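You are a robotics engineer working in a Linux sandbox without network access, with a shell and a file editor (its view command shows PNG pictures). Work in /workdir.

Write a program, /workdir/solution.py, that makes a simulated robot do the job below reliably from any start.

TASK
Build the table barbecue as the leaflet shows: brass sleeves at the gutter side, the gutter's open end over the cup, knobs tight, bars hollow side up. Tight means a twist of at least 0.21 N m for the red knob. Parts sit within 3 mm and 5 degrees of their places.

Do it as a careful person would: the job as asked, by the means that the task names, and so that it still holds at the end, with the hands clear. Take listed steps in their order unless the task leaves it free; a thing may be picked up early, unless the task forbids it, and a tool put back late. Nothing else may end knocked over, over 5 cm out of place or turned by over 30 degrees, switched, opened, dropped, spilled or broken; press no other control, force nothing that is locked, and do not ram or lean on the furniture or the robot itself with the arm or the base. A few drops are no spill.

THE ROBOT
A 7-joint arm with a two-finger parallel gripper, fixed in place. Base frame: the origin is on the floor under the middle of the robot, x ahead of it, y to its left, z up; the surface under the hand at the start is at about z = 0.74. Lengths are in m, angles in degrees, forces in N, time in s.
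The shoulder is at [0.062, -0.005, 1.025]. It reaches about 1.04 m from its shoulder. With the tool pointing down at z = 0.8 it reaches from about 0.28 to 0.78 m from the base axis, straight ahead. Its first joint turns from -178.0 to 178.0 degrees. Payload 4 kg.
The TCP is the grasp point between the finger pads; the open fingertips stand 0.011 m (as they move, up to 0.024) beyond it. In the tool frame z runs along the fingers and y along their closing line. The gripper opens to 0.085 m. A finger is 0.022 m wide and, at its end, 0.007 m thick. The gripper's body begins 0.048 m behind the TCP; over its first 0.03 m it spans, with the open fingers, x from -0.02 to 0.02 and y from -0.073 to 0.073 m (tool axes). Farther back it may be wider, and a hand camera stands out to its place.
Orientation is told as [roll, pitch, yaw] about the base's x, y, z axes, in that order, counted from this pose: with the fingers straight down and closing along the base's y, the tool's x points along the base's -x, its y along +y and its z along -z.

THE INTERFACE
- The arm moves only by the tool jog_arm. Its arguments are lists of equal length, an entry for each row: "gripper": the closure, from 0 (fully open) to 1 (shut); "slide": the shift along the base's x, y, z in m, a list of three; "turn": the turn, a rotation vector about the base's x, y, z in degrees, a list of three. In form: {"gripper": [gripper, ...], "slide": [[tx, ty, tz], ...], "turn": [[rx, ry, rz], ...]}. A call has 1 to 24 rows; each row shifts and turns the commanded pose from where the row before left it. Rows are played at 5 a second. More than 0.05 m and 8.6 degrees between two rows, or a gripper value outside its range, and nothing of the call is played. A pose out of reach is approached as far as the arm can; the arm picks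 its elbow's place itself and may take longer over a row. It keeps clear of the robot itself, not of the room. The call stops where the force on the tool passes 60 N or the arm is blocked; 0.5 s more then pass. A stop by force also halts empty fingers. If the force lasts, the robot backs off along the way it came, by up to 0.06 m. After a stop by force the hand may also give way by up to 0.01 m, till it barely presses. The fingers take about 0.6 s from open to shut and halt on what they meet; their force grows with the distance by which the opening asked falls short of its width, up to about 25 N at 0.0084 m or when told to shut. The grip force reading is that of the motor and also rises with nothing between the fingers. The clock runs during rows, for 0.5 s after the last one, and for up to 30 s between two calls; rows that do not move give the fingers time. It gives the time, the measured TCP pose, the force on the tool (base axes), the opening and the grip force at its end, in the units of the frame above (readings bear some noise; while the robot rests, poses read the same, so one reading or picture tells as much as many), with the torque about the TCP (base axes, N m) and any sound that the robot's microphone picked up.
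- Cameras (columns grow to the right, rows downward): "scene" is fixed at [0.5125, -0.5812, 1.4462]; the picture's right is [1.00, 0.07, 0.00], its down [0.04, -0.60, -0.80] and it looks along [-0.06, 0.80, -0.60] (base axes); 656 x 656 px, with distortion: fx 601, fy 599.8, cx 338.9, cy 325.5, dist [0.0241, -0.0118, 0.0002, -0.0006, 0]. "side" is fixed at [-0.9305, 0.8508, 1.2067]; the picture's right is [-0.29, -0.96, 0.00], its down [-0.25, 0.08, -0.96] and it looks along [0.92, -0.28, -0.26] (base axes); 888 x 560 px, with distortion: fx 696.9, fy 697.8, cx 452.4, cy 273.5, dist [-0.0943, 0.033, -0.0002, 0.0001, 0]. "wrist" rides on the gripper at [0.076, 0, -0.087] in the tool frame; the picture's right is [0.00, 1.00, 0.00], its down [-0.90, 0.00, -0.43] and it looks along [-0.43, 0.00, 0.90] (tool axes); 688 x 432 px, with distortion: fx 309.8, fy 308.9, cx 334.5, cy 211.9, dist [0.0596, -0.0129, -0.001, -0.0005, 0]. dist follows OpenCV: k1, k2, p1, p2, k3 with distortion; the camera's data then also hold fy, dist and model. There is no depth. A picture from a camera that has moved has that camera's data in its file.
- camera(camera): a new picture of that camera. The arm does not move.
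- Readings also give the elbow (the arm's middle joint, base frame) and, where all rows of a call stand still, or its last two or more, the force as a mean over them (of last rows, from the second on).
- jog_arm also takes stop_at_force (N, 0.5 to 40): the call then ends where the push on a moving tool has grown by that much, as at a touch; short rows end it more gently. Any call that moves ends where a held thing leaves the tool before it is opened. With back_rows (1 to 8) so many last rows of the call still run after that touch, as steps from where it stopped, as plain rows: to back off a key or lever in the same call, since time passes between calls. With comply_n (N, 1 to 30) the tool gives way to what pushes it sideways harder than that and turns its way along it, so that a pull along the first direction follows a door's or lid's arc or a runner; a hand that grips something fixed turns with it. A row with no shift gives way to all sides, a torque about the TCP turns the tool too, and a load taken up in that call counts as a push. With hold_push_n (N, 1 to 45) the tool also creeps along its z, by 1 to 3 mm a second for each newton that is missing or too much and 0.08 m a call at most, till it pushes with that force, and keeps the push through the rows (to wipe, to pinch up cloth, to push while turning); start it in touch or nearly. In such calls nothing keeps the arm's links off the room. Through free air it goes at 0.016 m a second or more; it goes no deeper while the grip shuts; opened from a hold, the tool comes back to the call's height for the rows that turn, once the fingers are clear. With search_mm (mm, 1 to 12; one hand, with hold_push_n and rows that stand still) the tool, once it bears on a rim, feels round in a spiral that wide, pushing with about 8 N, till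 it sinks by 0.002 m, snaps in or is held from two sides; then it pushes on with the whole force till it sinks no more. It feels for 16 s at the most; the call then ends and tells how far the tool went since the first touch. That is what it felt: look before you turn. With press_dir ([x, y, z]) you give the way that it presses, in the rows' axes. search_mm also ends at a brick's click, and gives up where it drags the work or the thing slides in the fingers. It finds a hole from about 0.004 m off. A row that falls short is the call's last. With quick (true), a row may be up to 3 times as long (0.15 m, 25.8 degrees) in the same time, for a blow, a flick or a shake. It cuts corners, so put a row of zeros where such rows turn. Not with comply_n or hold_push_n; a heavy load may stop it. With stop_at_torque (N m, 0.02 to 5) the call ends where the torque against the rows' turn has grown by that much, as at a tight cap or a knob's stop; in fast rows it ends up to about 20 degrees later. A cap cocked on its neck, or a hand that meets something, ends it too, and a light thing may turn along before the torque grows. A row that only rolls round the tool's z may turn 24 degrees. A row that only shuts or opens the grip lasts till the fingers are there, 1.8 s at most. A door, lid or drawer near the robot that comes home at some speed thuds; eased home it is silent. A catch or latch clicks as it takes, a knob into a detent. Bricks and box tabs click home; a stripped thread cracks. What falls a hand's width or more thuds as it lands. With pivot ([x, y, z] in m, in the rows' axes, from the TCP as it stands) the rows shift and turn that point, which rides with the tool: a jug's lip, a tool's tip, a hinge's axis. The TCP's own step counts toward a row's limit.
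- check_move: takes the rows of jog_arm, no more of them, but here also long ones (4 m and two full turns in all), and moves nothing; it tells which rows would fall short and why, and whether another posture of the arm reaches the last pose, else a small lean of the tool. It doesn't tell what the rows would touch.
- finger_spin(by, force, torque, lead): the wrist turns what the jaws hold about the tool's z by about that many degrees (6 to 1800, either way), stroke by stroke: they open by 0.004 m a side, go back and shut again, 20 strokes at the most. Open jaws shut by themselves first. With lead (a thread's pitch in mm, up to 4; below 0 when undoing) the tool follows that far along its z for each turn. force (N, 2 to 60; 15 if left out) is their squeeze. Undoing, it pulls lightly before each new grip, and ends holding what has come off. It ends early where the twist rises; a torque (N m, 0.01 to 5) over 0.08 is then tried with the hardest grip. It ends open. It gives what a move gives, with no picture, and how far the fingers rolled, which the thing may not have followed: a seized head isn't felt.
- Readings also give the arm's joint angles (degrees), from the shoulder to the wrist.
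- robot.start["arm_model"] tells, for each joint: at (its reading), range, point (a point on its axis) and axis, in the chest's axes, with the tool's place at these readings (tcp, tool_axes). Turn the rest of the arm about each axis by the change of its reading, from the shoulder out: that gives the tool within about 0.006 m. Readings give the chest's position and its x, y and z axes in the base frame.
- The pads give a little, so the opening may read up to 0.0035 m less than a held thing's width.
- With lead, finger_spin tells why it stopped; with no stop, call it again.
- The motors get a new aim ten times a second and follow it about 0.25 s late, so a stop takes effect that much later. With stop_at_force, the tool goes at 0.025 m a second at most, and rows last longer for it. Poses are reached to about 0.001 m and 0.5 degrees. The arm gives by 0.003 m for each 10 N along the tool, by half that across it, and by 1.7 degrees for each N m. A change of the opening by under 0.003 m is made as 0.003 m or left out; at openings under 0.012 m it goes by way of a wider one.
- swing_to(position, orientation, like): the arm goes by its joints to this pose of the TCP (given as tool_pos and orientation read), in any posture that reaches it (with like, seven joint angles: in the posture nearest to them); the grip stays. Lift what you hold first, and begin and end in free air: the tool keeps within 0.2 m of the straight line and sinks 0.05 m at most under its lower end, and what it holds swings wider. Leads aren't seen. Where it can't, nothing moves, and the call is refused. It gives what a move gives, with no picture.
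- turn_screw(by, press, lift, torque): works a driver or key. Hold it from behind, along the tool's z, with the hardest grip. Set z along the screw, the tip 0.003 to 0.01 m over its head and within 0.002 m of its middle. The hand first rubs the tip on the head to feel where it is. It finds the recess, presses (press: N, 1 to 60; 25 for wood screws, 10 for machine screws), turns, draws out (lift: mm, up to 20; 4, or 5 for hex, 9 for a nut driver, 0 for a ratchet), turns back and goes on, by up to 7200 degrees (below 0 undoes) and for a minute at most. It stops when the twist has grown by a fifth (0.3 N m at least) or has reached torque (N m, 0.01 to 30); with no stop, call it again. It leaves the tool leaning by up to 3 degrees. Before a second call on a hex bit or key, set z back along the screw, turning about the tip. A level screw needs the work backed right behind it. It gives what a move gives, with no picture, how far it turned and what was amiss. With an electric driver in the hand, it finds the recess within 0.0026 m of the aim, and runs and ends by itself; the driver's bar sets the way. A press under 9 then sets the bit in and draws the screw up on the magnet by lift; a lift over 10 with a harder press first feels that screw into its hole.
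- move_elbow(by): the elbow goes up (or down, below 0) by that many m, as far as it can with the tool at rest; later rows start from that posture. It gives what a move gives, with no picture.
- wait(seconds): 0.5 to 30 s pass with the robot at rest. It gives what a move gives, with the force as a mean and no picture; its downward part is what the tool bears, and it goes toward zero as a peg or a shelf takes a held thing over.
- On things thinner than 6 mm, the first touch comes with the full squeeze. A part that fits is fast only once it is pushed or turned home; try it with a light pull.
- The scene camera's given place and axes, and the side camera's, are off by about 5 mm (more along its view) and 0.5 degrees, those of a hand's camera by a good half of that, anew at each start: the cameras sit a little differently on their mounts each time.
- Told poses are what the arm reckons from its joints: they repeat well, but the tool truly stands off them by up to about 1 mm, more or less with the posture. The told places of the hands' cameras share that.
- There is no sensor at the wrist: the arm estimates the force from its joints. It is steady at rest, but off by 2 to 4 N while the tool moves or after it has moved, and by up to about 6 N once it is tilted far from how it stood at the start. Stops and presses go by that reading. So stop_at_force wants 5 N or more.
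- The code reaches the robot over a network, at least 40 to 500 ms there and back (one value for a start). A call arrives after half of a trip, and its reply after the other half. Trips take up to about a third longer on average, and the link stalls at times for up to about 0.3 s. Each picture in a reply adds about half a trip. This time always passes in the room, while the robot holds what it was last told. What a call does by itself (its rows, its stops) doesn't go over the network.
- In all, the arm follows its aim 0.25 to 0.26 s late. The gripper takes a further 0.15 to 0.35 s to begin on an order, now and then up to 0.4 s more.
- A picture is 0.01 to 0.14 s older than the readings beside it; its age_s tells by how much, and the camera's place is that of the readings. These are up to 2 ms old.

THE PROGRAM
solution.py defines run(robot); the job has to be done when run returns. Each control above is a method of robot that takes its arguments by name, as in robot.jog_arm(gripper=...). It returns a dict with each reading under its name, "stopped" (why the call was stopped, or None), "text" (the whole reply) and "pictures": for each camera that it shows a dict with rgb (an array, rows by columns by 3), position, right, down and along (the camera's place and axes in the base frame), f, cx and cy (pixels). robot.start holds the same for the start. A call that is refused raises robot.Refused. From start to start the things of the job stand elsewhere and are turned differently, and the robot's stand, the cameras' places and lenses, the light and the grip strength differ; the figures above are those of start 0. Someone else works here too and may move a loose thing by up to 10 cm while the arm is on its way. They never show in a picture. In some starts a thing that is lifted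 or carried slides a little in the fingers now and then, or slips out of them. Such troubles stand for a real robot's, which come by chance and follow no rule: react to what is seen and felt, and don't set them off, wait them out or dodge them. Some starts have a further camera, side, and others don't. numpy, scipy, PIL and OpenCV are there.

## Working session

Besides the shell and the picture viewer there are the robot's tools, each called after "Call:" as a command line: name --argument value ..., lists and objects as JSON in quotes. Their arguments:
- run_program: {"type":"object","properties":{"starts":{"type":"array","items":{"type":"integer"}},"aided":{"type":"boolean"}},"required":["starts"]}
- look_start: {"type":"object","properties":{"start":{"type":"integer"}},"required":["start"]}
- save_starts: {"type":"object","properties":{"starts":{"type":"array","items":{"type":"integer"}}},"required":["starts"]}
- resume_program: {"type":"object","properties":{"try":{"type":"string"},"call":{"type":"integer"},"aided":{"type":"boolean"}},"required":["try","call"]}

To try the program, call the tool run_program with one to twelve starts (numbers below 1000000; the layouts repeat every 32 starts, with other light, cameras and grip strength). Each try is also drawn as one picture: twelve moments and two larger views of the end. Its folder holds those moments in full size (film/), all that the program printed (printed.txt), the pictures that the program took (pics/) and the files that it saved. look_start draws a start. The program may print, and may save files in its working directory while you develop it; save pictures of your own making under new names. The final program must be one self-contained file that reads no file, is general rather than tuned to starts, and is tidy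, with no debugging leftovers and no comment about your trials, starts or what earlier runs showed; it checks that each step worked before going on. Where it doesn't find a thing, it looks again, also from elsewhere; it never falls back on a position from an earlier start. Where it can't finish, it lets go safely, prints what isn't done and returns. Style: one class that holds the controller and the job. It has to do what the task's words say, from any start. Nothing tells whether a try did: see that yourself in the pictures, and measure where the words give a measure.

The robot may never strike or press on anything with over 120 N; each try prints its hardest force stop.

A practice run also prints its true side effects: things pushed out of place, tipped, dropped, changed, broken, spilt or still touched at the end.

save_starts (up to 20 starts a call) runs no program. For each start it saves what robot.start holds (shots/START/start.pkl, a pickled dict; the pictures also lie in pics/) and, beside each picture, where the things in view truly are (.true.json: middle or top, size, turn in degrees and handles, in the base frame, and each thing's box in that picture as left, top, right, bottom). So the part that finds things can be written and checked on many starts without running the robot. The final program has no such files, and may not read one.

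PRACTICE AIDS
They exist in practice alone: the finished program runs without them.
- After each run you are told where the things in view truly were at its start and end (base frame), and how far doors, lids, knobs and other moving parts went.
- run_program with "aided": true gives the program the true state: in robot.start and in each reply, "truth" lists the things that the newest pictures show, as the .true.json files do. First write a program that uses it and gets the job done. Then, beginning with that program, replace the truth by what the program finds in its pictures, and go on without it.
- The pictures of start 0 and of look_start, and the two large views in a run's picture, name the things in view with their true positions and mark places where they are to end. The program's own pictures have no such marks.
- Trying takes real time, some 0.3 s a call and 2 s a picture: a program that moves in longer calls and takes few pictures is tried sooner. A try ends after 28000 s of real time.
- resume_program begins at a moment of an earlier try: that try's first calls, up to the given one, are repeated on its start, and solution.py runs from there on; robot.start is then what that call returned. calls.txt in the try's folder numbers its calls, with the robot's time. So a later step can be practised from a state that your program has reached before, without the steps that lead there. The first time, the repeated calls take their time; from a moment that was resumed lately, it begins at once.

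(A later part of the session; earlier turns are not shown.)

```bash
cd /workdir && cat src/00_head.py src/10_shapes.py src/15_models.py
```

```text
"""Builds the table barbecue as its leaflet shows."""
import itertools
import math
from types import SimpleNamespace as Obj

import cv2
import numpy as np
from scipy.spatial import ConvexHull
from scipy.spatial.transform import Rotation as Rot

MM = 0.001
DEG = math.pi / 180
UP = np.array([0.0, 0.0, 1.0])
TABLE = 0.74
MOUNT_SPREAD = (3 * MM, 3 * MM, 6 * MM) + (0.4 * DEG,) * 3
FINGERS_DOWN = np.diag([-1.0, 1.0, -1.0])
FULL_OPENING = 0.085
UPPER_ARM, FOREARM, HAND_LENGTH = 0.4208, 0.3143, 0.3095
STRETCH = (0.26, 0.725)
WRIST_TURN = 150 * DEG
CELL = 2.5 * MM
CLEAR_FIT = 0.62

# Colours as log(red / green) and log(green / blue), counted from the table's wood, with their spread.
TINTS = {'wood': ((0.0, 0.0), 0.045), 'grey': ((-0.19, -0.35), 0.09), 'clay': ((0.16, -0.08), 0.045),
         'red': ((0.7, -0.3), 0.17), 'copper': ((0.27, 0.18), 0.1), 'brass': ((0.03, 0.32), 0.1)}

# For each kind: how many there are, its colour, its footprint, two heights at which it fills that footprint,
# how far over its foot the fingertips stay (all in mm), and the pitch of the hand that suits it (degrees).
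KINDS = {
    'base': Obj(count=1, tint='grey', size=(300, 190), levels=(22, 46), round=False),
    'brick': Obj(count=2, tint='clay', size=(200, 55), levels=(2, 20), round=False, tips=7, pitch=20),
    'gutter': Obj(count=1, tint='copper', size=(250, 26), levels=(8, 18), round=False, tips=5, pitch=20),
    'bar': Obj(count=6, tint='grey', size=(230, 24), levels=(15, 21), round=False, tips=9, pitch=20),
    'rail': Obj(count=2, tint='grey', size=(300, 18), levels=(3, 11), round=False, tips=2.5, pitch=10),
    'knob': Obj(count=4, tint='red', size=(28, 28), levels=(7, 20), round=True, tips=4, pitch=10),
    'cup': Obj(count=1, tint='grey', size=(35, 35), levels=(32, 34), round=True, tips=11, pitch=10),
    'brass sleeve': Obj(count=2, tint='brass', size=(21, 21), levels=(5, 20), round=True, tips=4, pitch=10),
    'black sleeve': Obj(count=2, tint='grey', size=(21, 21), levels=(5, 30), round=True, tips=9, pitch=10)}

# For the kinds that can topple: the height of their middle (mm), and the tilts (degrees) at which they come to rest.
WAISTS = {'knob': 14.3, 'cup': 17, 'brass sleeve': 11, 'black sleeve': 16, 'gutter': 13, 'bar': 13, 'rail': 8}
TILTS = {'knob': (0, 51, 90, 180), 'cup': (0, 90), 'brass sleeve': (0, 90), 'black sleeve': (0, 90),
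         'gutter': (0, 90, 180), 'bar': (0, 90, 180), 'rail': (0, 90, 180)}
BAR_FEET = 94.7 * MM

# The leaflet's steps. Places are in mm in the base's frame: x towards the cup's end, y away from the gutter's side.
# Each has the height over it at which the part meets what holds it.
STEPS = ([('brick', (0, y, 24.3), 5) for y in (40.4, -40.4)]
         + [('cup', (131.6, -120, 9), 6.5), ('gutter', (0, -116, 50), 6)]
         + [('brass sleeve', (x, -80, 50), 48) for x in (-135, 135)]
         + [('black sleeve', (x, 80, 50), 58) for x in (-135, 135)]
         + [('rail', (0, 80, 82), 26), ('rail', (0, -80, 72), 26)]
         + [('knob', (x, y, z), 10) for y, z in ((80, 98), (-80, 88)) for x in (-135, 135)]
         + [('bar', (x, 0, 79.3), 9) for x in range(-100, 101, 40)])
BAR_SLOPE = math.atan2(10, 160)
ON_POSTS = ('brass sleeve', 'black sleeve', 'rail', 'knob')
MOST_ROLL = {'brick': 10, 'rail': 20}
THREAD_LEAD = 1.25 * MM / (2 * math.pi)
THREAD_LENGTH = 8 * MM
RIDGE = 30 * DEG
TIGHT = 0.21
KNOB_GRIP = 27
KNOB_ROOM = 0.04


def wrap(angle):
    return (angle + math.pi) % (2 * math.pi) - math.pi


class Barbecue:
    """The controller and the job."""

    def __init__(self, robot):
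        self.robot = robot
        start = robot.start
        model = start['arm_model']
        self.shoulder = np.array(start['chest position']) + [model['point'][0][0], model['point'][0][1], 0]
        self.aim, self.bias, self.sightings = None, np.zeros(3), []
        self.note(start)
        self.closure = 0.0
        self.mount, self.mount_error = np.eye(4), np.eye(4)
        self.mount = np.linalg.inv(self.tool) @ self.view_of(start['pictures']['wrist']).told
        self.hands, self.wood = {}, {}
        self.make_shapes()
        self.base = self.leaflet = self.table = None
        self.parts, self.held = [], None
        self.steps = [Obj(number=number, kind=kind, local=self.place_pose(kind, place), entry=entry * MM,
                          listed=True, slack=False) for number, (kind, place, entry) in enumerate(STEPS, 1)]

    trace = False  # dev
    def tell(self, kind): pass  # dev
    def after(self, step, done): pass  # dev

    def log(self, *words):  # dev
        text = ' '.join('%.3f' % w if isinstance(w, (float, np.floating)) else str(w) for w in words)  # dev
        open('log.txt', 'a').write('%6.1f %s\n' % (self.state['time'], text))  # dev
  # dev
    def show(self, T, frame=None):  # dev
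        frame = frame if frame is not None else self.base.pose if self.base is not None else np.eye(4)  # dev
        L = np.linalg.inv(frame) @ T  # dev
        return '[%.1f %.1f %.1f | %.2f %.2f %.2f]' % (*L[:3, 3] / MM, *Rot.from_matrix(L[:3, :3]).as_euler('xyz', degrees=True))  # dev

    # ------------------------------------------------------------------ shapes

    @staticmethod
    def pose(position=(0, 0, 0), yaw=0.0, turn=None):
        """A 4 x 4 pose from a position and either a yaw (rad) or a rotation matrix."""
        T = np.eye(4)
        T[:3, :3] = Rot.from_euler('z', yaw).as_matrix() if turn is None else turn
        T[:3, 3] = position
        return T

    @staticmethod
    def apply(T, points):
        return np.asarray(points, float) @ T[:3, :3].T + T[:3, 3]

    @staticmethod
    def yaw_of(T):
        return math.atan2(T[1, 0], T[0, 0])

    def grounded(self, T):
        """A pose, set level on the table."""
        return self.pose([*T[:2, 3], TABLE], self.yaw_of(T))

    @staticmethod
    def angle_between(A, B):
        """The angle (degrees) between the rotations of two poses."""
        return math.degrees(Rot.from_matrix(A[:3, :3] @ B[:3, :3].T).magnitude())

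    @staticmethod
    def prism(axis, outline, start, end):
        """A convex outline (mm, in the two other axes) drawn out along an axis."""
        outline = np.array(outline, float)
        ends = [np.insert(outline, axis, a, axis=1) * MM for a in (start, end)]
        edges = list(zip(*ends))
        for ring in ends:
            edges += zip(ring, np.roll(ring, 1, axis=0))
        corners = np.vstack(ends)
        planes = np.unique(ConvexHull(corners).equations.round(7), axis=0)
        return Obj(corners=corners, planes=planes, edges=edges, rod=None)

    def box(self, x0, x1, y0, y1, z0, z1):
        return self.prism(2, [(x0, y0), (x1, y0), (x1, y1), (x0, y1)], z0, z1)

    def rod(self, x, y, radius, z0, z1):
        """An upright cylinder (mm)."""
        a = np.arange(20) * math.pi / 10
        solid = self.prism(2, np.c_[x + radius * np.cos(a), y + radius * np.sin(a)], z0, z1)
        solid.edges, solid.rod = [], np.array([x, y, radius, z0, z1]) * MM
        return solid

    def shape(self, solids, rings=(), step=3.0, filler=()):
        """Samples the creases and rims of a union of solids.

        Rings (x, y, radius, z) are the rims of holes; filler solids take up room but show no edges.
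        """
        rods = [s.rod for s in solids if s.rod is not None]
        points, tangents, lines = [], [], []
        for a, b in (edge for s in solids for edge in s.edges):
            length = np.linalg.norm(b - a)
            n = max(1, round(length / (step * MM)))
            points.append(a + np.outer((np.arange(n) + 0.5) / n, b - a))
            tangents.append(np.tile((b - a) / length, (n, 1)))
        circles = [(x, y, r, z) for x, y, r, z0, z1 in rods for z in (z0, z1)]
        for x, y, r, z in circles + [np.array(ring) * MM for ring in rings]:
            n = max(16, round(2 * math.pi * r / (step * MM)))
            a = np.arange(n) * 2 * math.pi / n
            points.append(np.c_[x + r * np.cos(a), y + r * np.sin(a), np.full(n, z)])
            tangents.append(np.c_[-np.sin(a), np.cos(a), np.zeros(n)])
        lines = np.concatenate([np.full(len(p), i) for i, p in enumerate(points)])
        points, tangents = np.vstack(points), np.vstack(tangents)
        keep = self.is_crease(solids, points, tangents) | (lines > lines.max() - len(circles) - len(rings))
        solids = solids + list(filler)
        corners = np.vstack([s.corners for s in solids])
        low, high = corners.min(0), corners.max(0)
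        return Obj(solids=solids, rods=rods, step=step * MM, points=points[keep], tangents=tangents[keep],
                   lines=lines[keep], low=low, high=high, skin=np.vstack([points, corners]),
                   hull=solids if len(solids) < 3 else [self.box(*np.c_[low, high].ravel() / MM)])

    @staticmethod
    def is_crease(solids, points, tangents):
        """False for samples that lie inside the union or on a flat joint of two solids."""
        u = np.cross(tangents, [0.31, 0.57, 0.76])
        u /= np.linalg.norm(u, axis=1, keepdims=True)
        a = np.arange(24) * math.pi / 12
        around = points[:, None] + 0.3 * MM * (u[:, None] * np.cos(a)[:, None]
                                               + np.cross(tangents, u)[:, None] * np.sin(a)[:, None])
        inside = np.zeros(around.shape[:2], bool)
        for s in solids:
            inside |= (around @ s.planes[:, :3].T + s.planes[:, 3]).max(-1) < 1e-6
        count = inside.sum(1)
        return (count < 11) | ((count > 13) & (count < 22))

    @staticmethod
    def hidden(solids, points, eye):
        """True where a solid lies between a point and the eye (all in one frame)."""
        out = np.zeros(len(points), bool)
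        rays = eye - points
        first = 0.3 * MM / np.linalg.norm(rays, axis=1)
        for s in solids:
            height = points @ s.planes[:, :3].T + s.planes[:, 3] + 0.15 * MM
            slope = rays @ s.planes[:, :3].T
            slope[np.abs(slope) < 1e-12] = 1e-12
            t = -height / slope
            enter = np.maximum(np.where(slope < 0, t, 0).max(1), first)
            out |= enter < np.where(slope > 0, t, 1).min(1)
        return out

    def contour(self, shape, eye):
        """The edge samples of a shape that an eye (in the shape's frame) sees, with the rods' flanks."""
        points, tangents, lines = [shape.points], [shape.tangents], [shape.lines]
        for x, y, r, z0, z1 in shape.rods:
            way = math.atan2(eye[1] - y, eye[0] - x)
            far = math.hypot(eye[0] - x, eye[1] - y)
            if far > 1.2 * r:
                z = np.arange(z0 + shape.step / 2, z1, shape.step)
                for a in (way - math.acos(r / far), way + math.acos(r / far)):
                    points.append(np.c_[np.full((len(z), 2), (x + r * math.cos(a), y + r * math.sin(a))), z])
                    tangents.append(np.tile(UP, (len(z), 1)))
                    lines.append(np.full(len(z), -1))
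        points, tangents, lines = np.vstack(points), np.vstack(tangents), np.concatenate(lines)
        seen = ~self.hidden(shape.solids, points, eye)
        return points[seen], tangents[seen], lines[seen]

    def clearance(self, shape, T, things, table=True):
        """About the least distance (m, 0.02 at most) from a shape at pose T to the table and to things."""
        least = min(0.02, self.apply(T, shape.skin)[:, 2].min() - TABLE) if table else 0.02
        for thing in things:
            other, between = self.shapes[thing.kind], np.linalg.inv(thing.pose) @ T
            for points, body in ((self.apply(between, shape.skin), other),
                                 (self.apply(np.linalg.inv(between), other.skin), shape)):
                points = points[((points > body.low - 0.02) & (points < body.high + 0.02)).all(1)]
                if not len(points):
                    break
                for s in body.solids:
                    least = min(least, (points @ s.planes[:, :3].T + s.planes[:, 3]).max(1).min())
        return least

    def make_shapes(self):
        """The parts and the base in mm: x runs along a thing, z up from its foot."""
        box, rod, prism = self.box, self.rod, self.prism
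        base = [box(-149.8, 149.8, -94.8, 94.8, 20, 25), box(107.4, 156.6, -142.5, -97, 9, 15.5),
                box(107.4, 156.6, -145, -95, 5, 9)]
        rail, bar, gutter = [], [], [box(-125, 125, -10, 10, 6, 8.5), box(-125, -122.5, -10, 10, 6, 20)]
        for s in (-1, 1):
            base += [box(-149.8, 149.8, 92 * s, 94.8 * s, 25, 47.8), box(147 * s, 149.8 * s, -94.8, 94.8, 25, 47.8),
                     box(-101.5, 101.5, 7.4 * s, 11.2 * s, 25, 29.5), box(-101.5, 101.5, 69.5 * s, 73.3 * s, 25, 29.5),
                     box(65.2 * s, 74.8 * s, -134.8, -94.8, 40.5, 48), box(65.2 * s, 74.8 * s, -132, -100, 48, 55),
                     box(65.2 * s, 74.8 * s, -132, -130, 55, 60.5), box(65.2 * s, 74.8 * s, -102, -100, 55, 60.5)]
            bar += [prism(0, [(0, 5.3), (12 * s, 17.2), (9.5 * s, 18.1), (0, 9)], -115, 115),
                    prism(0, [(12 * s, 17.2), (12 * s, 22), (9.5 * s, 22), (9.5 * s, 18.1)], -115, 115)]
            gutter += [box(-125, 125, 10 * s, 12.9 * s, 6, 20), box(77 * s, 80 * s, -11, 11, 0, 6)]
            rail += [prism(1, [(100 * s, 0), (150 * s, 0), (150 * s, 16), (109 * s, 16), (100 * s, 7)], -9, 9)]
            for t in (-1, 1):
                base += [box(123 * s, 147 * s, 68 * t, 92 * t, 25, 50), rod(135 * s, 80 * t, 3.8, 50, 103 + 5 * t),
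                         box(101.5 * s, 105.3 * s, 7.4 * t, 73.3 * t, 25, 29.5)]
                bar += [prism(0, [(0, 0), (11.8 * s, 0), (11.8 * s, 17), (0, 5.3)], 92.8 * t, 96.6 * t)]
        rail += [prism(1, [(x, 0), (x + 40, 0), (x + 40, 7), (x + 31, 16), (x + 9, 16), (x, 7)], -9, 9)
                 for x in range(-100, 100, 40)]
        angle, radius = np.arange(48) * math.pi / 24 + RIDGE / 2, np.tile([14.1, 13.0, 12.85, 13.0], 12)
        knob = prism(2, np.c_[radius * np.cos(angle), radius * np.sin(angle)], 7, 21.7)
        knob.edges, knob.planes = knob.edges[:48:4] + knob.edges[48:], rod(0, 0, 12.55, 7, 21.7).planes
        self.shapes = {
            'base': self.shape(base, [(131.6, -120, 18.8, 15.5)], 4.0,
                               [box(152 * s, 178 * s, -42, 42, 31, 45) for s in (-1, 1)]),
            'leaflet': self.shape([prism(0, [(0, 1), (139, 263), (139.5, 262.7), (0.5, 0.7)], -210, 210)], step=8.0,
                                  filler=[prism(0, [(3, 1), (139, 255), (200, 1)], -208, 208)]),
            'brick': self.shape([box(-100, 100, -27.3, 27.3, 0.5, 21.6)]),
            'cup': self.shape([rod(0, 0, 17.5, 1, 34)], [(0, 0, 15.8, 34)], 2.0),
            'gutter': self.shape(gutter),
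            'brass sleeve': self.shape([rod(0, 0, 10.45, 0, 22)], [(0, 0, 4.4, 22)], 1.5),
            'black sleeve': self.shape([rod(0, 0, 10.45, 0, 32)], [(0, 0, 4.4, 32)], 1.5),
            'rail': self.shape(rail, [(x, 0, 4.65, 16) for x in (-135, 135)]),
            'knob': self.shape([knob, rod(0, 0, 8.7, 0, 7)], [(0, 0, 4.2, 0)], 2.0),
            'bar': self.shape(bar)}

    @staticmethod
    def tip_length(width):
        """How far the fingertips stand beyond the TCP at an opening."""
        return math.sqrt(0.057 ** 2 - (width / 2 - 0.0057) ** 2) - 0.0329

    def hand_shape(self, width):
        """The hand at an opening, in the tool frame; its cover is what it hides from its own camera."""
        key = round(width / MM)
        if key not in self.hands:
            w, tip = key / 2, self.tip_length(key * MM) / MM
            links = [(11, [(w, tip), (w + 7.5, tip), (w + 16, tip - 36), (w, tip - 39)]),
                     (14, [(w + 3, tip - 38), (w + 19, tip - 32), (w + 44, tip - 58), (w + 3, tip - 62)]),
                     (20, [(w + 3, tip - 50), (w + 18, tip - 50), (22, -100), (7, -100)]),
                     (10, [(w + 28, tip - 48), (w + 42, tip - 50), (80, -100), (30, -100)])]
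            solids = [self.prism(0, np.array(outline) * (s, 1), -half, half) for half, outline in links for s in (-1, 1)]
            solids.append(self.box(-20, 20, -40, 40, -100, -53))
            body = [self.rod(0, 0, 43, -250, -85), self.box(55, 108, -20, 20, -125, -72),
                    self.box(-62, -38, -20, 20, -120, -78), self.box(40, 88, -48, 48, -175, -125)]
            self.hands[key] = self.shape(solids + body, step=5.0)
            self.hands[key].cover = solids
        return self.hands[key]
```

```bash
cd /workdir && cat src/20_camera.py src/30_find.py
```

```text
    # ------------------------------------------------------------------ pictures

    def view_of(self, picture, width=None):
        """Prepares a picture for measuring; width is the grip's opening, given for the wrist camera."""
        u, _, vt = np.linalg.svd(np.array([picture[k] for k in ('right', 'down', 'along')], float).T)
        rgb = np.asarray(picture['rgb'], np.float32)
        smooth = cv2.GaussianBlur(rgb, (0, 0), 0.7)
        told = self.pose(picture['position'], turn=u @ vt)
        return Obj(rgb=smooth, told=told, width=width, shift=np.eye(4),
                   tool=None if width is None else told @ np.linalg.inv(self.mount),
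                   focal=np.array([picture['f'], picture.get('fy', picture['f'])]),
                   centre=np.array([picture['cx'], picture['cy']]),
                   dist=np.array(picture.get('dist', np.zeros(5)), float),
                   dx=cv2.Sobel(smooth, -1, 1, 0, ksize=1, scale=0.5),
                   dy=cv2.Sobel(smooth, -1, 0, 1, ksize=1, scale=0.5))

    def eye(self, view):
        """The camera's pose, with the measured error of its mount."""
        return view.told @ (view.shift if view.tool is None else self.mount_error)

    def project(self, view, points):
        """Pixels of points of the base frame; those behind or far beside the camera get -1000."""
        eye = self.eye(view)
        q = (points - eye[:3, 3]) @ eye[:3, :3]
        depth = np.maximum(q[..., 2], 1e-4)
        x, y = q[..., 0] / depth, q[..., 1] / depth
        k1, k2, p1, p2, k3 = view.dist
        r = x * x + y * y
        s = 1 + r * (k1 + r * (k2 + r * k3))
        uv = np.stack([x * s + 2 * p1 * x * y + p2 * (r + 2 * x * x),
                       y * s + p1 * (r + 2 * y * y) + 2 * p2 * x * y], -1) * view.focal + view.centre
        uv[r > 2.0] = -1000
        return uv

    @staticmethod
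    def sample(image, uv, how=cv2.INTER_LINEAR):
        """Values of an image at pixels given as rows x columns x 2."""
        return cv2.remap(image, uv.astype(np.float32), None, how, borderMode=cv2.BORDER_CONSTANT)

    @staticmethod
    def in_frame(view, uv, margin=4):
        h, w = view.rgb.shape[:2]
        return (uv[..., 0] > margin) & (uv[..., 0] < w - 1 - margin) & (uv[..., 1] > margin) & (uv[..., 1] < h - 1 - margin)

    def covered(self, view, points, things):
        """True for the points that the hand or one of the things hides in a view."""
        eye = self.eye(view)[:3, 3]
        bodies = [(self.shapes[thing.kind], thing.pose) for thing in things]
        bodies = [(shape.hull, shape.solids, T) for shape, T in bodies]
        if view.tool is not None:
            hand = self.hand_shape(view.width)
            bodies.append((hand.hull, hand.cover, view.tool))
        out = np.zeros(len(points), bool)
        for hull, solids, T in bodies:
            back = np.linalg.inv(T)
            local, source = self.apply(back, points), self.apply(back, eye)
            maybe = self.hidden(hull, local, source) & ~out
            if maybe.any():
                out[maybe] = self.hidden(solids, local[maybe], source)
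        return out

    def visible_edges(self, view, shape, T, others=()):
        """The edge samples of a shape at pose T that a view shows, with their pixels and normals."""
        eye = self.eye(view)[:3, 3]
        local, tangents, lines = self.contour(shape, self.apply(np.linalg.inv(T), eye))
        points = self.apply(T, local)
        uv = self.project(view, points)
        keep = self.in_frame(view, uv)
        keep[keep] = ~self.covered(view, points[keep], others)
        along = self.project(view, points + MM * tangents @ T[:3, :3].T) - uv
        size = np.linalg.norm(along, axis=1)
        keep &= size > 0.3 * MM * view.focal[0] / np.linalg.norm(points - eye, axis=1)
        along = along[keep] / size[keep, None]
        return Obj(view=view, local=local[keep], tangents=tangents[keep], lines=lines[keep], uv=uv[keep],
                   normal=np.c_[-along[:, 1], along[:, 0]])

    def match_edges(self, edges, reach):
        """Looks across each expected edge for the picture's edge: its offset (px) and its weight."""
        view, normal = edges.view, edges.normal
        if not len(normal):
            edges.offset = edges.weight = np.zeros(0)
            return edges
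        steps = np.arange(-reach - 0.5, reach + 0.51, 0.5)
        uv = edges.uv[:, None] + normal[:, None] * steps[:, None]
        dx, dy = (self.sample(g, uv, cv2.INTER_CUBIC) for g in (view.dx, view.dy))
        nx, ny = normal[:, 0, None, None], normal[:, 1, None, None]
        across = np.linalg.norm(dx * nx + dy * ny, axis=2)
        along = np.linalg.norm(dy * nx - dx * ny, axis=2)
        contrast = across / (self.sample(view.rgb, uv).mean(2) + 40)
        mid = np.s_[:, 1:-1]
        peak = (across[mid] >= across[:, :-2]) & (across[mid] > across[:, 2:]) & (across[mid] > 1.6 * along[mid])
        weight = peak * np.clip((contrast[mid] - 0.02) / 0.06, 0, 1)
        best = (weight * contrast[mid] ** 0.5 * np.exp(-(steps[1:-1] / reach) ** 2)).argmax(1)
        rows = np.arange(len(best))
        a, b, c = (across[rows, best + k] for k in range(3))
        edges.offset = steps[best + 1] + 0.25 * np.clip((c - a) / np.maximum(2 * b - a - c, 1e-6), -1, 1)
        edges.weight = weight[rows, best]
        return edges

    def edge_slopes(self, edges, points):
        """How many pixels across its edge a sample moves for each metre along the base axes."""
        eye = self.eye(edges.view)
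        q = (points - eye[:3, 3]) @ eye[:3, :3]
        n = edges.normal * edges.view.focal / q[:, 2:]
        return np.c_[n, -(n * q[:, :2]).sum(1) / q[:, 2]] @ eye[:3, :3].T

    def nudge(self, twist):
        return self.pose(twist[:3], turn=Rot.from_rotvec(twist[3:]).as_matrix())

    def fit(self, shape, T, views, free, others=(), reaches=(5, 3, 2, 1.5), mount=False, level=False):
        """Moves a shape onto the edges in the views.

        free gives how far it may shift (m) and turn (rad) along its own axes, or with level along the robot's.
        With mount, the error of the wrist camera's mount is fitted too. Returns the pose and the share of edges found.
        """
        spread = np.r_[np.maximum(free, 1e-7), np.array(MOUNT_SPREAD) if mount else np.full(6, 1e-7)]
        moved = np.zeros(12)
        for reach in reaches:
            found = [self.match_edges(self.visible_edges(v, shape, T, others), reach) for v in views]
            for scale in (0.6, 0.4, 0.3):
                H, g, axes = np.diag(spread ** -2.0), -moved / spread ** 2, np.eye(3) if level else T[:3, :3]
                for e in found:
                    points, eye = self.apply(T, e.local), self.eye(e.view)
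                    miss = e.offset + ((e.uv - self.project(e.view, points)) * e.normal).sum(1)
                    slope = self.edge_slopes(e, points)
                    J = np.c_[slope @ axes, np.cross(points - T[:3, 3], slope) @ axes,
                              -slope @ eye[:3, :3], -np.cross(points - eye[:3, 3], slope) @ eye[:3, :3]]
                    w = e.weight / (1 + (miss / (scale * reach)) ** 2) ** 2
                    H += J.T @ (J * w[:, None])
                    g += J.T @ (w * miss)
                step = np.linalg.solve(H, g)
                moved += step
                T = T @ self.nudge((step[:6].reshape(2, 3) @ axes.T @ T[:3, :3]).ravel())
                if mount:
                    self.mount_error = self.mount_error @ self.nudge(step[6:])
        found = [self.match_edges(self.visible_edges(v, shape, T, others), 1.5) for v in views]
        hits = np.concatenate([e.weight * (np.abs(e.offset) < 1.0) for e in found])
        return Obj(pose=T, seen=len(hits), share=hits.mean() if len(hits) else 0.0, hits=hits,
                   local=np.vstack([e.local for e in found]))

    def ends_match(self, kind, T, views, others=()):
        """How well the edges that run across a long part at pose T suit the views; 0 where none shows."""
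        shape = self.shapes[kind]
        across = np.abs(shape.tangents[:, 0]) < 0.5
        ends = Obj(solids=shape.solids, rods=[], points=shape.points[across], tangents=shape.tangents[across],
                   lines=shape.lines[across])
        found = [self.match_edges(self.visible_edges(view, ends, T, others), 2) for view in views]
        return sum((e.weight * np.exp(-e.offset ** 2) - 0.3).sum() for e in found)

    def fit_part(self, kind, T, views, free, others=(), reaches=(8, 5, 3, 2, 1.5), slide=0.0):
        """Fits a part. A long one is also tried up to slide (m) along itself; a round one keeps its yaw."""
        shape = self.shapes[kind]
        if kind == 'knob':
            fit = max((self.fit(shape, T @ self.pose(yaw=yaw * DEG), views, [*free[:5], 0.2], others, reaches)
                       for yaw in (0, 10, 20)), key=lambda fit: fit.share)
            fit.ridge = self.yaw_of(fit.pose)
            fit.pose = fit.pose @ self.pose(yaw=-self.yaw_of(np.linalg.inv(T) @ fit.pose))
            return fit
        if KINDS[kind].round:
            return self.fit(shape, T, views, [*free[:5], 0], others, reaches)
        if slide:
            T = self.fit(shape, T, views, [0, *free[1:]], others, reaches).pose
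            shifts = np.arange(-slide, slide + 0.1 * MM, MM)
            scores = [self.ends_match(kind, T @ self.pose([x, 0, 0]), views, others) - 2 * abs(x) / slide for x in shifts]
            T, reaches = T @ self.pose([shifts[np.argmax(scores)], 0, 0]), reaches[-3:]
        return self.fit(shape, T, views, free, others, reaches)

    # ------------------------------------------------------------------ finding

    def tints(self, view):
        """For each pixel, how likely it is to show each of the TINTS."""
        if not hasattr(view, 'tints'):
            logs = np.log(view.rgb + 8)
            colour = np.dstack([logs[..., :2] - logs[..., 1:], logs[..., 1]])
            a, c = colour[..., 0], colour[..., 1]
            wood = (view.rgb[..., 0] > 100) & (c > 0.28) & (c < 0.65) & (c - a > 0.05) & (c - a < 0.33)
            camera = view.tool is None
            if wood.mean() > 0.1 or (camera not in self.wood and wood.any()):
                self.wood[camera] = np.median(colour[wood], axis=0)
            colour -= self.wood.get(camera, np.float32([0.25, 0.43, 5.0]))
            odds = {name: (1 + ((colour[..., :2] - np.float32(tint)) ** 2).sum(-1) / (6 * size ** 2)) ** -4 / size ** 2
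                    for name, (tint, size) in TINTS.items()}
            dark = np.clip((-colour[..., 2] - 0.6) / 0.3, 0, 1) * (colour[..., 1] < 0.03)
            odds['grey'] += dark * (odds['wood'] + odds['clay'])
            odds['wood'] *= 1 - dark
            odds['clay'] *= 1 - dark
            total = sum(odds.values())
            view.tints = {name: value / total for name, value in odds.items()}
        return view.tints

    def clear_pixels(self, view, things):
        """1 for the pixels that show neither the hand nor one of the things."""
        key = [thing.pose.tobytes() for thing in things]
        if getattr(view, 'clear_of', None) == key:
            return view.clear
        h, w = view.rgb.shape[:2]
        grid = np.stack(np.meshgrid(np.arange(1.5, w, 4), np.arange(1.5, h, 4)), -1)
        lens = np.array([[view.focal[0], 0, view.centre[0]], [0, view.focal[1], view.centre[1]], [0, 0, 1]])
        rays = cv2.undistortPoints(grid.reshape(-1, 1, 2), lens, view.dist)[:, 0]
        clear = ~self.covered(view, self.apply(self.eye(view), 2 * np.c_[rays, np.ones(len(rays))]), things)
        view.clear = cv2.resize(cv2.erode(clear.reshape(grid.shape[:2]).astype(np.float32), np.ones((3, 3))), (w, h))
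        view.clear_of = key
        return view.clear

    def tint_map(self, tint, levels, views, ground, things=()):
        """How much the columns over points of the table show a tint; steep views count most."""
        total, weights = np.zeros(ground.shape[:2], np.float32), np.zeros(ground.shape[:2], np.float32)
        for view in views:
            both = np.dstack([self.tints(view)[tint], self.clear_pixels(view, things)])
            low, high = (self.sample(both, self.project(view, ground + z * MM * UP)) for z in levels)
            rays = self.eye(view)[:3, 3] - ground
            weight = (np.minimum(low, high)[..., 1] > 0.99) * (rays[..., 2] ** 2 / (rays ** 2).sum(-1)) ** 3
            total += weight * np.minimum(low, high)[..., 0]
            weights += weight
        return total / np.maximum(weights, 1e-4)

    def ground(self, frame, xs, ys, margin=0.0):
        """A grid over the table: its coordinates in a level frame, and its points."""
        X, Y = np.meshgrid(*[np.arange(low - margin, high + margin, CELL) for low, high in (xs, ys)])
        return X, Y, self.apply(frame, np.dstack([X, Y, np.zeros_like(X)]))

    @staticmethod
    def stencil(kind, yaw):
        """A filter that gives 1 for a kind's footprint with bare table around it."""
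        length, width = KINDS[kind].size
        n = math.ceil((math.hypot(length, width) / 2 + 16) * MM / CELL)
        X, Y = np.meshgrid(*[np.arange(-n, n + 1) * CELL / MM] * 2)
        x, y = np.abs(X * math.cos(yaw) + Y * math.sin(yaw)), np.abs(Y * math.cos(yaw) - X * math.sin(yaw))
        out = np.hypot(x, y) - width / 2 if length == width else np.maximum(x - length / 2, y - width / 2)
        stress = 1 + 2 * (x > length / 2 - 10)
        inside, band = np.clip(0.5 - out / 2, 0, 1) * stress, np.clip(4 - np.abs(out - 6), 0, 1) * stress
        return (inside / inside.sum() - band / band.sum()).astype(np.float32)

    def candidates(self, kind, views, frame, xs, ys, count, things=()):
        """The poses within xs and ys (m, in a level frame) where the colours suit a kind of part best."""
        X, Y, ground = self.ground(frame, xs, ys, KINDS[kind].size[0] * MM / 2 + 0.02)
        tint = self.tint_map(KINDS[kind].tint, KINDS[kind].levels, views, ground, things)
        if self.table is not None:
            tint *= self.on_table(ground)
        best, turn = np.full(X.shape, -1.0), np.zeros(X.shape)
        for yaw in [0.0] if KINDS[kind].round else np.arange(0, 180, 2.5) * DEG:
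            score = cv2.filter2D(tint, -1, self.stencil(kind, yaw))
            turn[score > best] = yaw
            best = np.maximum(best, score)
        best[(X < xs[0]) | (X > xs[1]) | (Y < ys[0]) | (Y > ys[1])] = -1
        found = []
        while len(found) < count and best.max() > 0.12:
            at = np.unravel_index(best.argmax(), best.shape)
            found.append(Obj(pose=frame @ self.pose([X[at], Y[at], 0], turn[at]), score=best[at]))
            dx, dy, c, s = X - X[at], Y - Y[at], math.cos(turn[at]), math.sin(turn[at])
            length, width = np.array(KINDS[kind].size) * MM
            best[(np.abs(dx * c + dy * s) < 0.7 * length) & (np.abs(dy * c - dx * s) < 0.7 * width)] = -1
        return found

    def on_table(self, points, margin=0.0):
        local = self.apply(np.linalg.inv(self.table.pose), points)[..., :2]
        return ((local > self.table.bounds[0] + margin) & (local < self.table.bounds[1] - margin)).all(-1)

    def measure_table(self, views):
        """The table's bounds, in a frame that lies where the base now stands."""
        X, Y, ground = self.ground(self.base.pose, (-0.9, 0.9), (-0.5, 0.4))
        wood = self.tint_map('wood', (0, 0), views, ground) > 0.6
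        xs, ys = X[0, wood.sum(0) > 30], Y[wood.sum(1) > 60, 0]
        self.table = Obj(pose=self.base.pose, bounds=np.array([[xs.min(), ys.min()], [xs.max(), ys.max()]]))

    def find_leaflet(self, scene, views):
        """The leaflet behind the base, by its outline."""
        shape, free = self.shapes['leaflet'], [0.05, 0.05, 0, 0.01, 0, 0.15]
        starts = [self.base.pose @ self.pose([x, y, 0], yaw * DEG)
                  for x in np.arange(-0.12, 0.13, 0.04) for y in (0.12, 0.155, 0.19) for yaw in (-6, 6)]
        rough = max((self.fit(shape, T, [scene], free, reaches=(16, 10, 6, 4)) for T in starts), key=lambda f: f.share)
        best = max((self.fit(shape, rough.pose @ self.pose([0, y, 0]), views, free, [self.base], (12, 8, 4, 2))
                    for y in (-0.015, 0, 0.015)), key=lambda f: f.share)
        self.log('leaflet', rough.share, self.show(rough.pose), best.share, best.seen, self.show(best.pose))  # dev
        self.leaflet = Obj(kind='leaflet', pose=best.pose)

    def fit_lying(self, kind, T, views, others, slack=0.005, reaches=(5, 3, 2, 1.5), slide=0.0):
        """Fits a part that rests on something level."""
        if self.tilt_of(kind, T) % 180:
            free = [slack, slack, 0, 0, 0, (30 if KINDS[kind].round else 6) * slack]
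            return self.fit(self.shapes[kind], T, views, free, others, reaches, level=True)
        return self.fit_part(kind, T, views, [slack, slack, 0, 0, 0, 6 * slack], others, reaches, slide)

    def resting(self, kind, tilt):
        """The pose of a part that rests at a tilt (degrees), along x and with its middle over the origin."""
        T = self.pose(turn=Rot.from_euler('y' if KINDS[kind].round else 'x', tilt, degrees=True).as_matrix())
        if tilt:
            T[:3, 3] = *(-WAISTS[kind] * MM * T[:2, 2]), -(self.shapes[kind].skin @ T[2, :3]).min()
        return T

    def footing(self, kind, T):
        """The level frame on the table in which a part at pose T rests."""
        return T @ np.linalg.inv(self.resting(kind, self.tilt_of(kind, T)))

    @staticmethod
    def tilt_of(kind, T):
        """Which of its resting tilts a part at pose T has."""
        return min(TILTS.get(kind, (0,)), key=lambda tilt: abs(math.cos(tilt * DEG) - T[2, 2]))

    def end_for_end(self, kind, T):
        """The pose of a round part, turned over about its middle."""
        return T @ self.pose(2 * WAISTS[kind] * MM * UP, turn=np.diag([1.0, -1.0, -1.0]))

    def fit_resting(self, kind, T, views, others):
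        """Fits a part that rests on the table near T; where that leaves doubt, it tries it other ways up."""
        def merit(fit):
            return fit.share + 0.3 * self.boss_shows(kind, fit.pose, views) - 0.05 * bool(self.tilt_of(kind, fit.pose))

        fits, small = [self.fit_lying(kind, T, views, others)], KINDS[kind].round
        if kind not in TILTS or fits[0].seen <= 40 or fits[0].share > (CLEAR_FIT if small else 0.8):
            return fits[0]
        for tilt in TILTS[kind]:
            yaws = range(0, 360, 360 if tilt % 180 == 0 else 20 if small else 180)
            starts = [self.footing(kind, T) @ self.pose(yaw=yaw * DEG) @ self.resting(kind, tilt) for yaw in yaws]
            rough = sorted((self.fit_lying(kind, start, views, others, reaches=(7, 4)) for start in starts), key=merit)
            fits.append(max((self.fit_lying(kind, fit.pose, views, others) for fit in rough[-3:]), key=merit))
        self.log('    fallen', kind, ['%.2f %.2f' % (fit.share, self.boss_shows(kind, fit.pose, views)) for fit in fits])  # dev
        return max(fits, key=merit)

    def boss_shows(self, kind, T, views):
        """How much brass the views show where the boss of a knob at pose T would be in sight."""
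        if kind != 'knob':
            return 0.0
        a = np.arange(24) * math.pi / 12
        local = np.vstack([np.c_[r * np.cos(a), r * np.sin(a), np.full(24, z)] for r, z in ((6.5, 0), (8.7, 3))]) * MM
        shown = [0.0]
        for view in views:
            seen = ~self.hidden(self.shapes[kind].solids, local, self.apply(np.linalg.inv(T), self.eye(view)[:3, 3]))
            tint = self.sample(self.tints(view)['brass'], self.project(view, self.apply(T, local))[None])[0]
            shown.append((tint * seen).sum() / 24)
        return max(shown)

    def gutter_way(self, T, views, others):
        """The gutter's pose, turned end for end if its open end shows on the other side."""
        ways = [self.fit_lying('gutter', T @ self.pose(yaw=yaw), views, others, 0.002, (3, 2, 1.5)).pose for yaw in (0, math.pi)]
        self.log('   gutter way', [round(self.ends_match('gutter', way, views, others), 1) for way in ways])  # dev
        return max(ways, key=lambda way: self.ends_match('gutter', way, views, others))

    def steepest(self, views, T, count):
        """The views that look most steeply at a place and have it in the clear."""
        def rank(view):
            ray = self.eye(view)[:3, 3] - T[:3, 3]
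            shown = self.in_frame(view, self.project(view, T[:3, 3][None]), 15)[0]
            return 2 * (shown and not self.covered(view, T[:3, 3][None], [self.leaflet])[0]) + ray[2] / np.linalg.norm(ray)
        return sorted(views, key=rank)[-count:]

    def missing(self, kind):
        return KINDS[kind].count - sum(part.kind == kind for part in self.parts)

    def sight(self, kind, views, xs, ys):
        """Where parts of a kind may be, within xs and ys: a list of (merit, kind, pose)."""
        found, wanted, small = [], self.missing(kind), KINDS[kind].round
        for guess in self.candidates(kind, views, self.table.pose, xs, ys, wanted + 5, self.things()):
            best = self.steepest(views, guess.pose, 3)
            fit = (self.fit_resting if wanted > 0 else self.fit_lying)(kind, guess.pose, best, self.things())
            self.log('   ', kind, guess.score, fit.share, fit.seen, self.show(fit.pose))  # dev
            wanted -= fit.share >= CLEAR_FIT
            least = 0.33 if kind == 'knob' else 0.45 if small else 0.55 if self.tilt_of(kind, fit.pose) else 0.33
            if fit.seen > 40 and fit.share > least and fit.share + guess.score > 0.65:
                found.append((fit.share + guess.score, kind, fit.pose))
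        return found

    def find_parts(self, views, xs, ys):
        """Looks within xs and ys (table's frame) for the parts that the list lacks, the long ones first."""
        for small in (False, True):
            found = []
            for kind in list(KINDS)[1:]:
                if KINDS[kind].round == small and self.missing(kind) > 0:
                    found += self.sight(kind, views, xs, ys)
            for _, kind, T in sorted(found, key=lambda entry: -entry[0]):
                if self.missing(kind) > 0 and not any(self.overlap(kind, T, part) for part in self.parts):
                    T = self.gutter_way(T, views, self.things()) if kind == 'gutter' and T[2, 2] > 0.5 else T
                    self.parts.append(Obj(kind=kind, pose=T, place=None))

    def overlap(self, kind, T, thing):
        """Whether a part at pose T would stand inside a thing."""
        inner, outer = self.shapes[kind], self.shapes[thing.kind]
        spine = np.linspace([inner.low[0], 0, inner.high[2]], [inner.high[0], 0, inner.high[2]], 40) * (0.9, 0, 0.5)
        spine = self.apply(np.linalg.inv(thing.pose) @ T, spine)
        return ((spine > outer.low) & (spine < outer.high)).all(1).mean() > 0.15

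    def things(self, but=None):
        return [self.base, self.leaflet] + [part for part in self.parts if part is not but]
```

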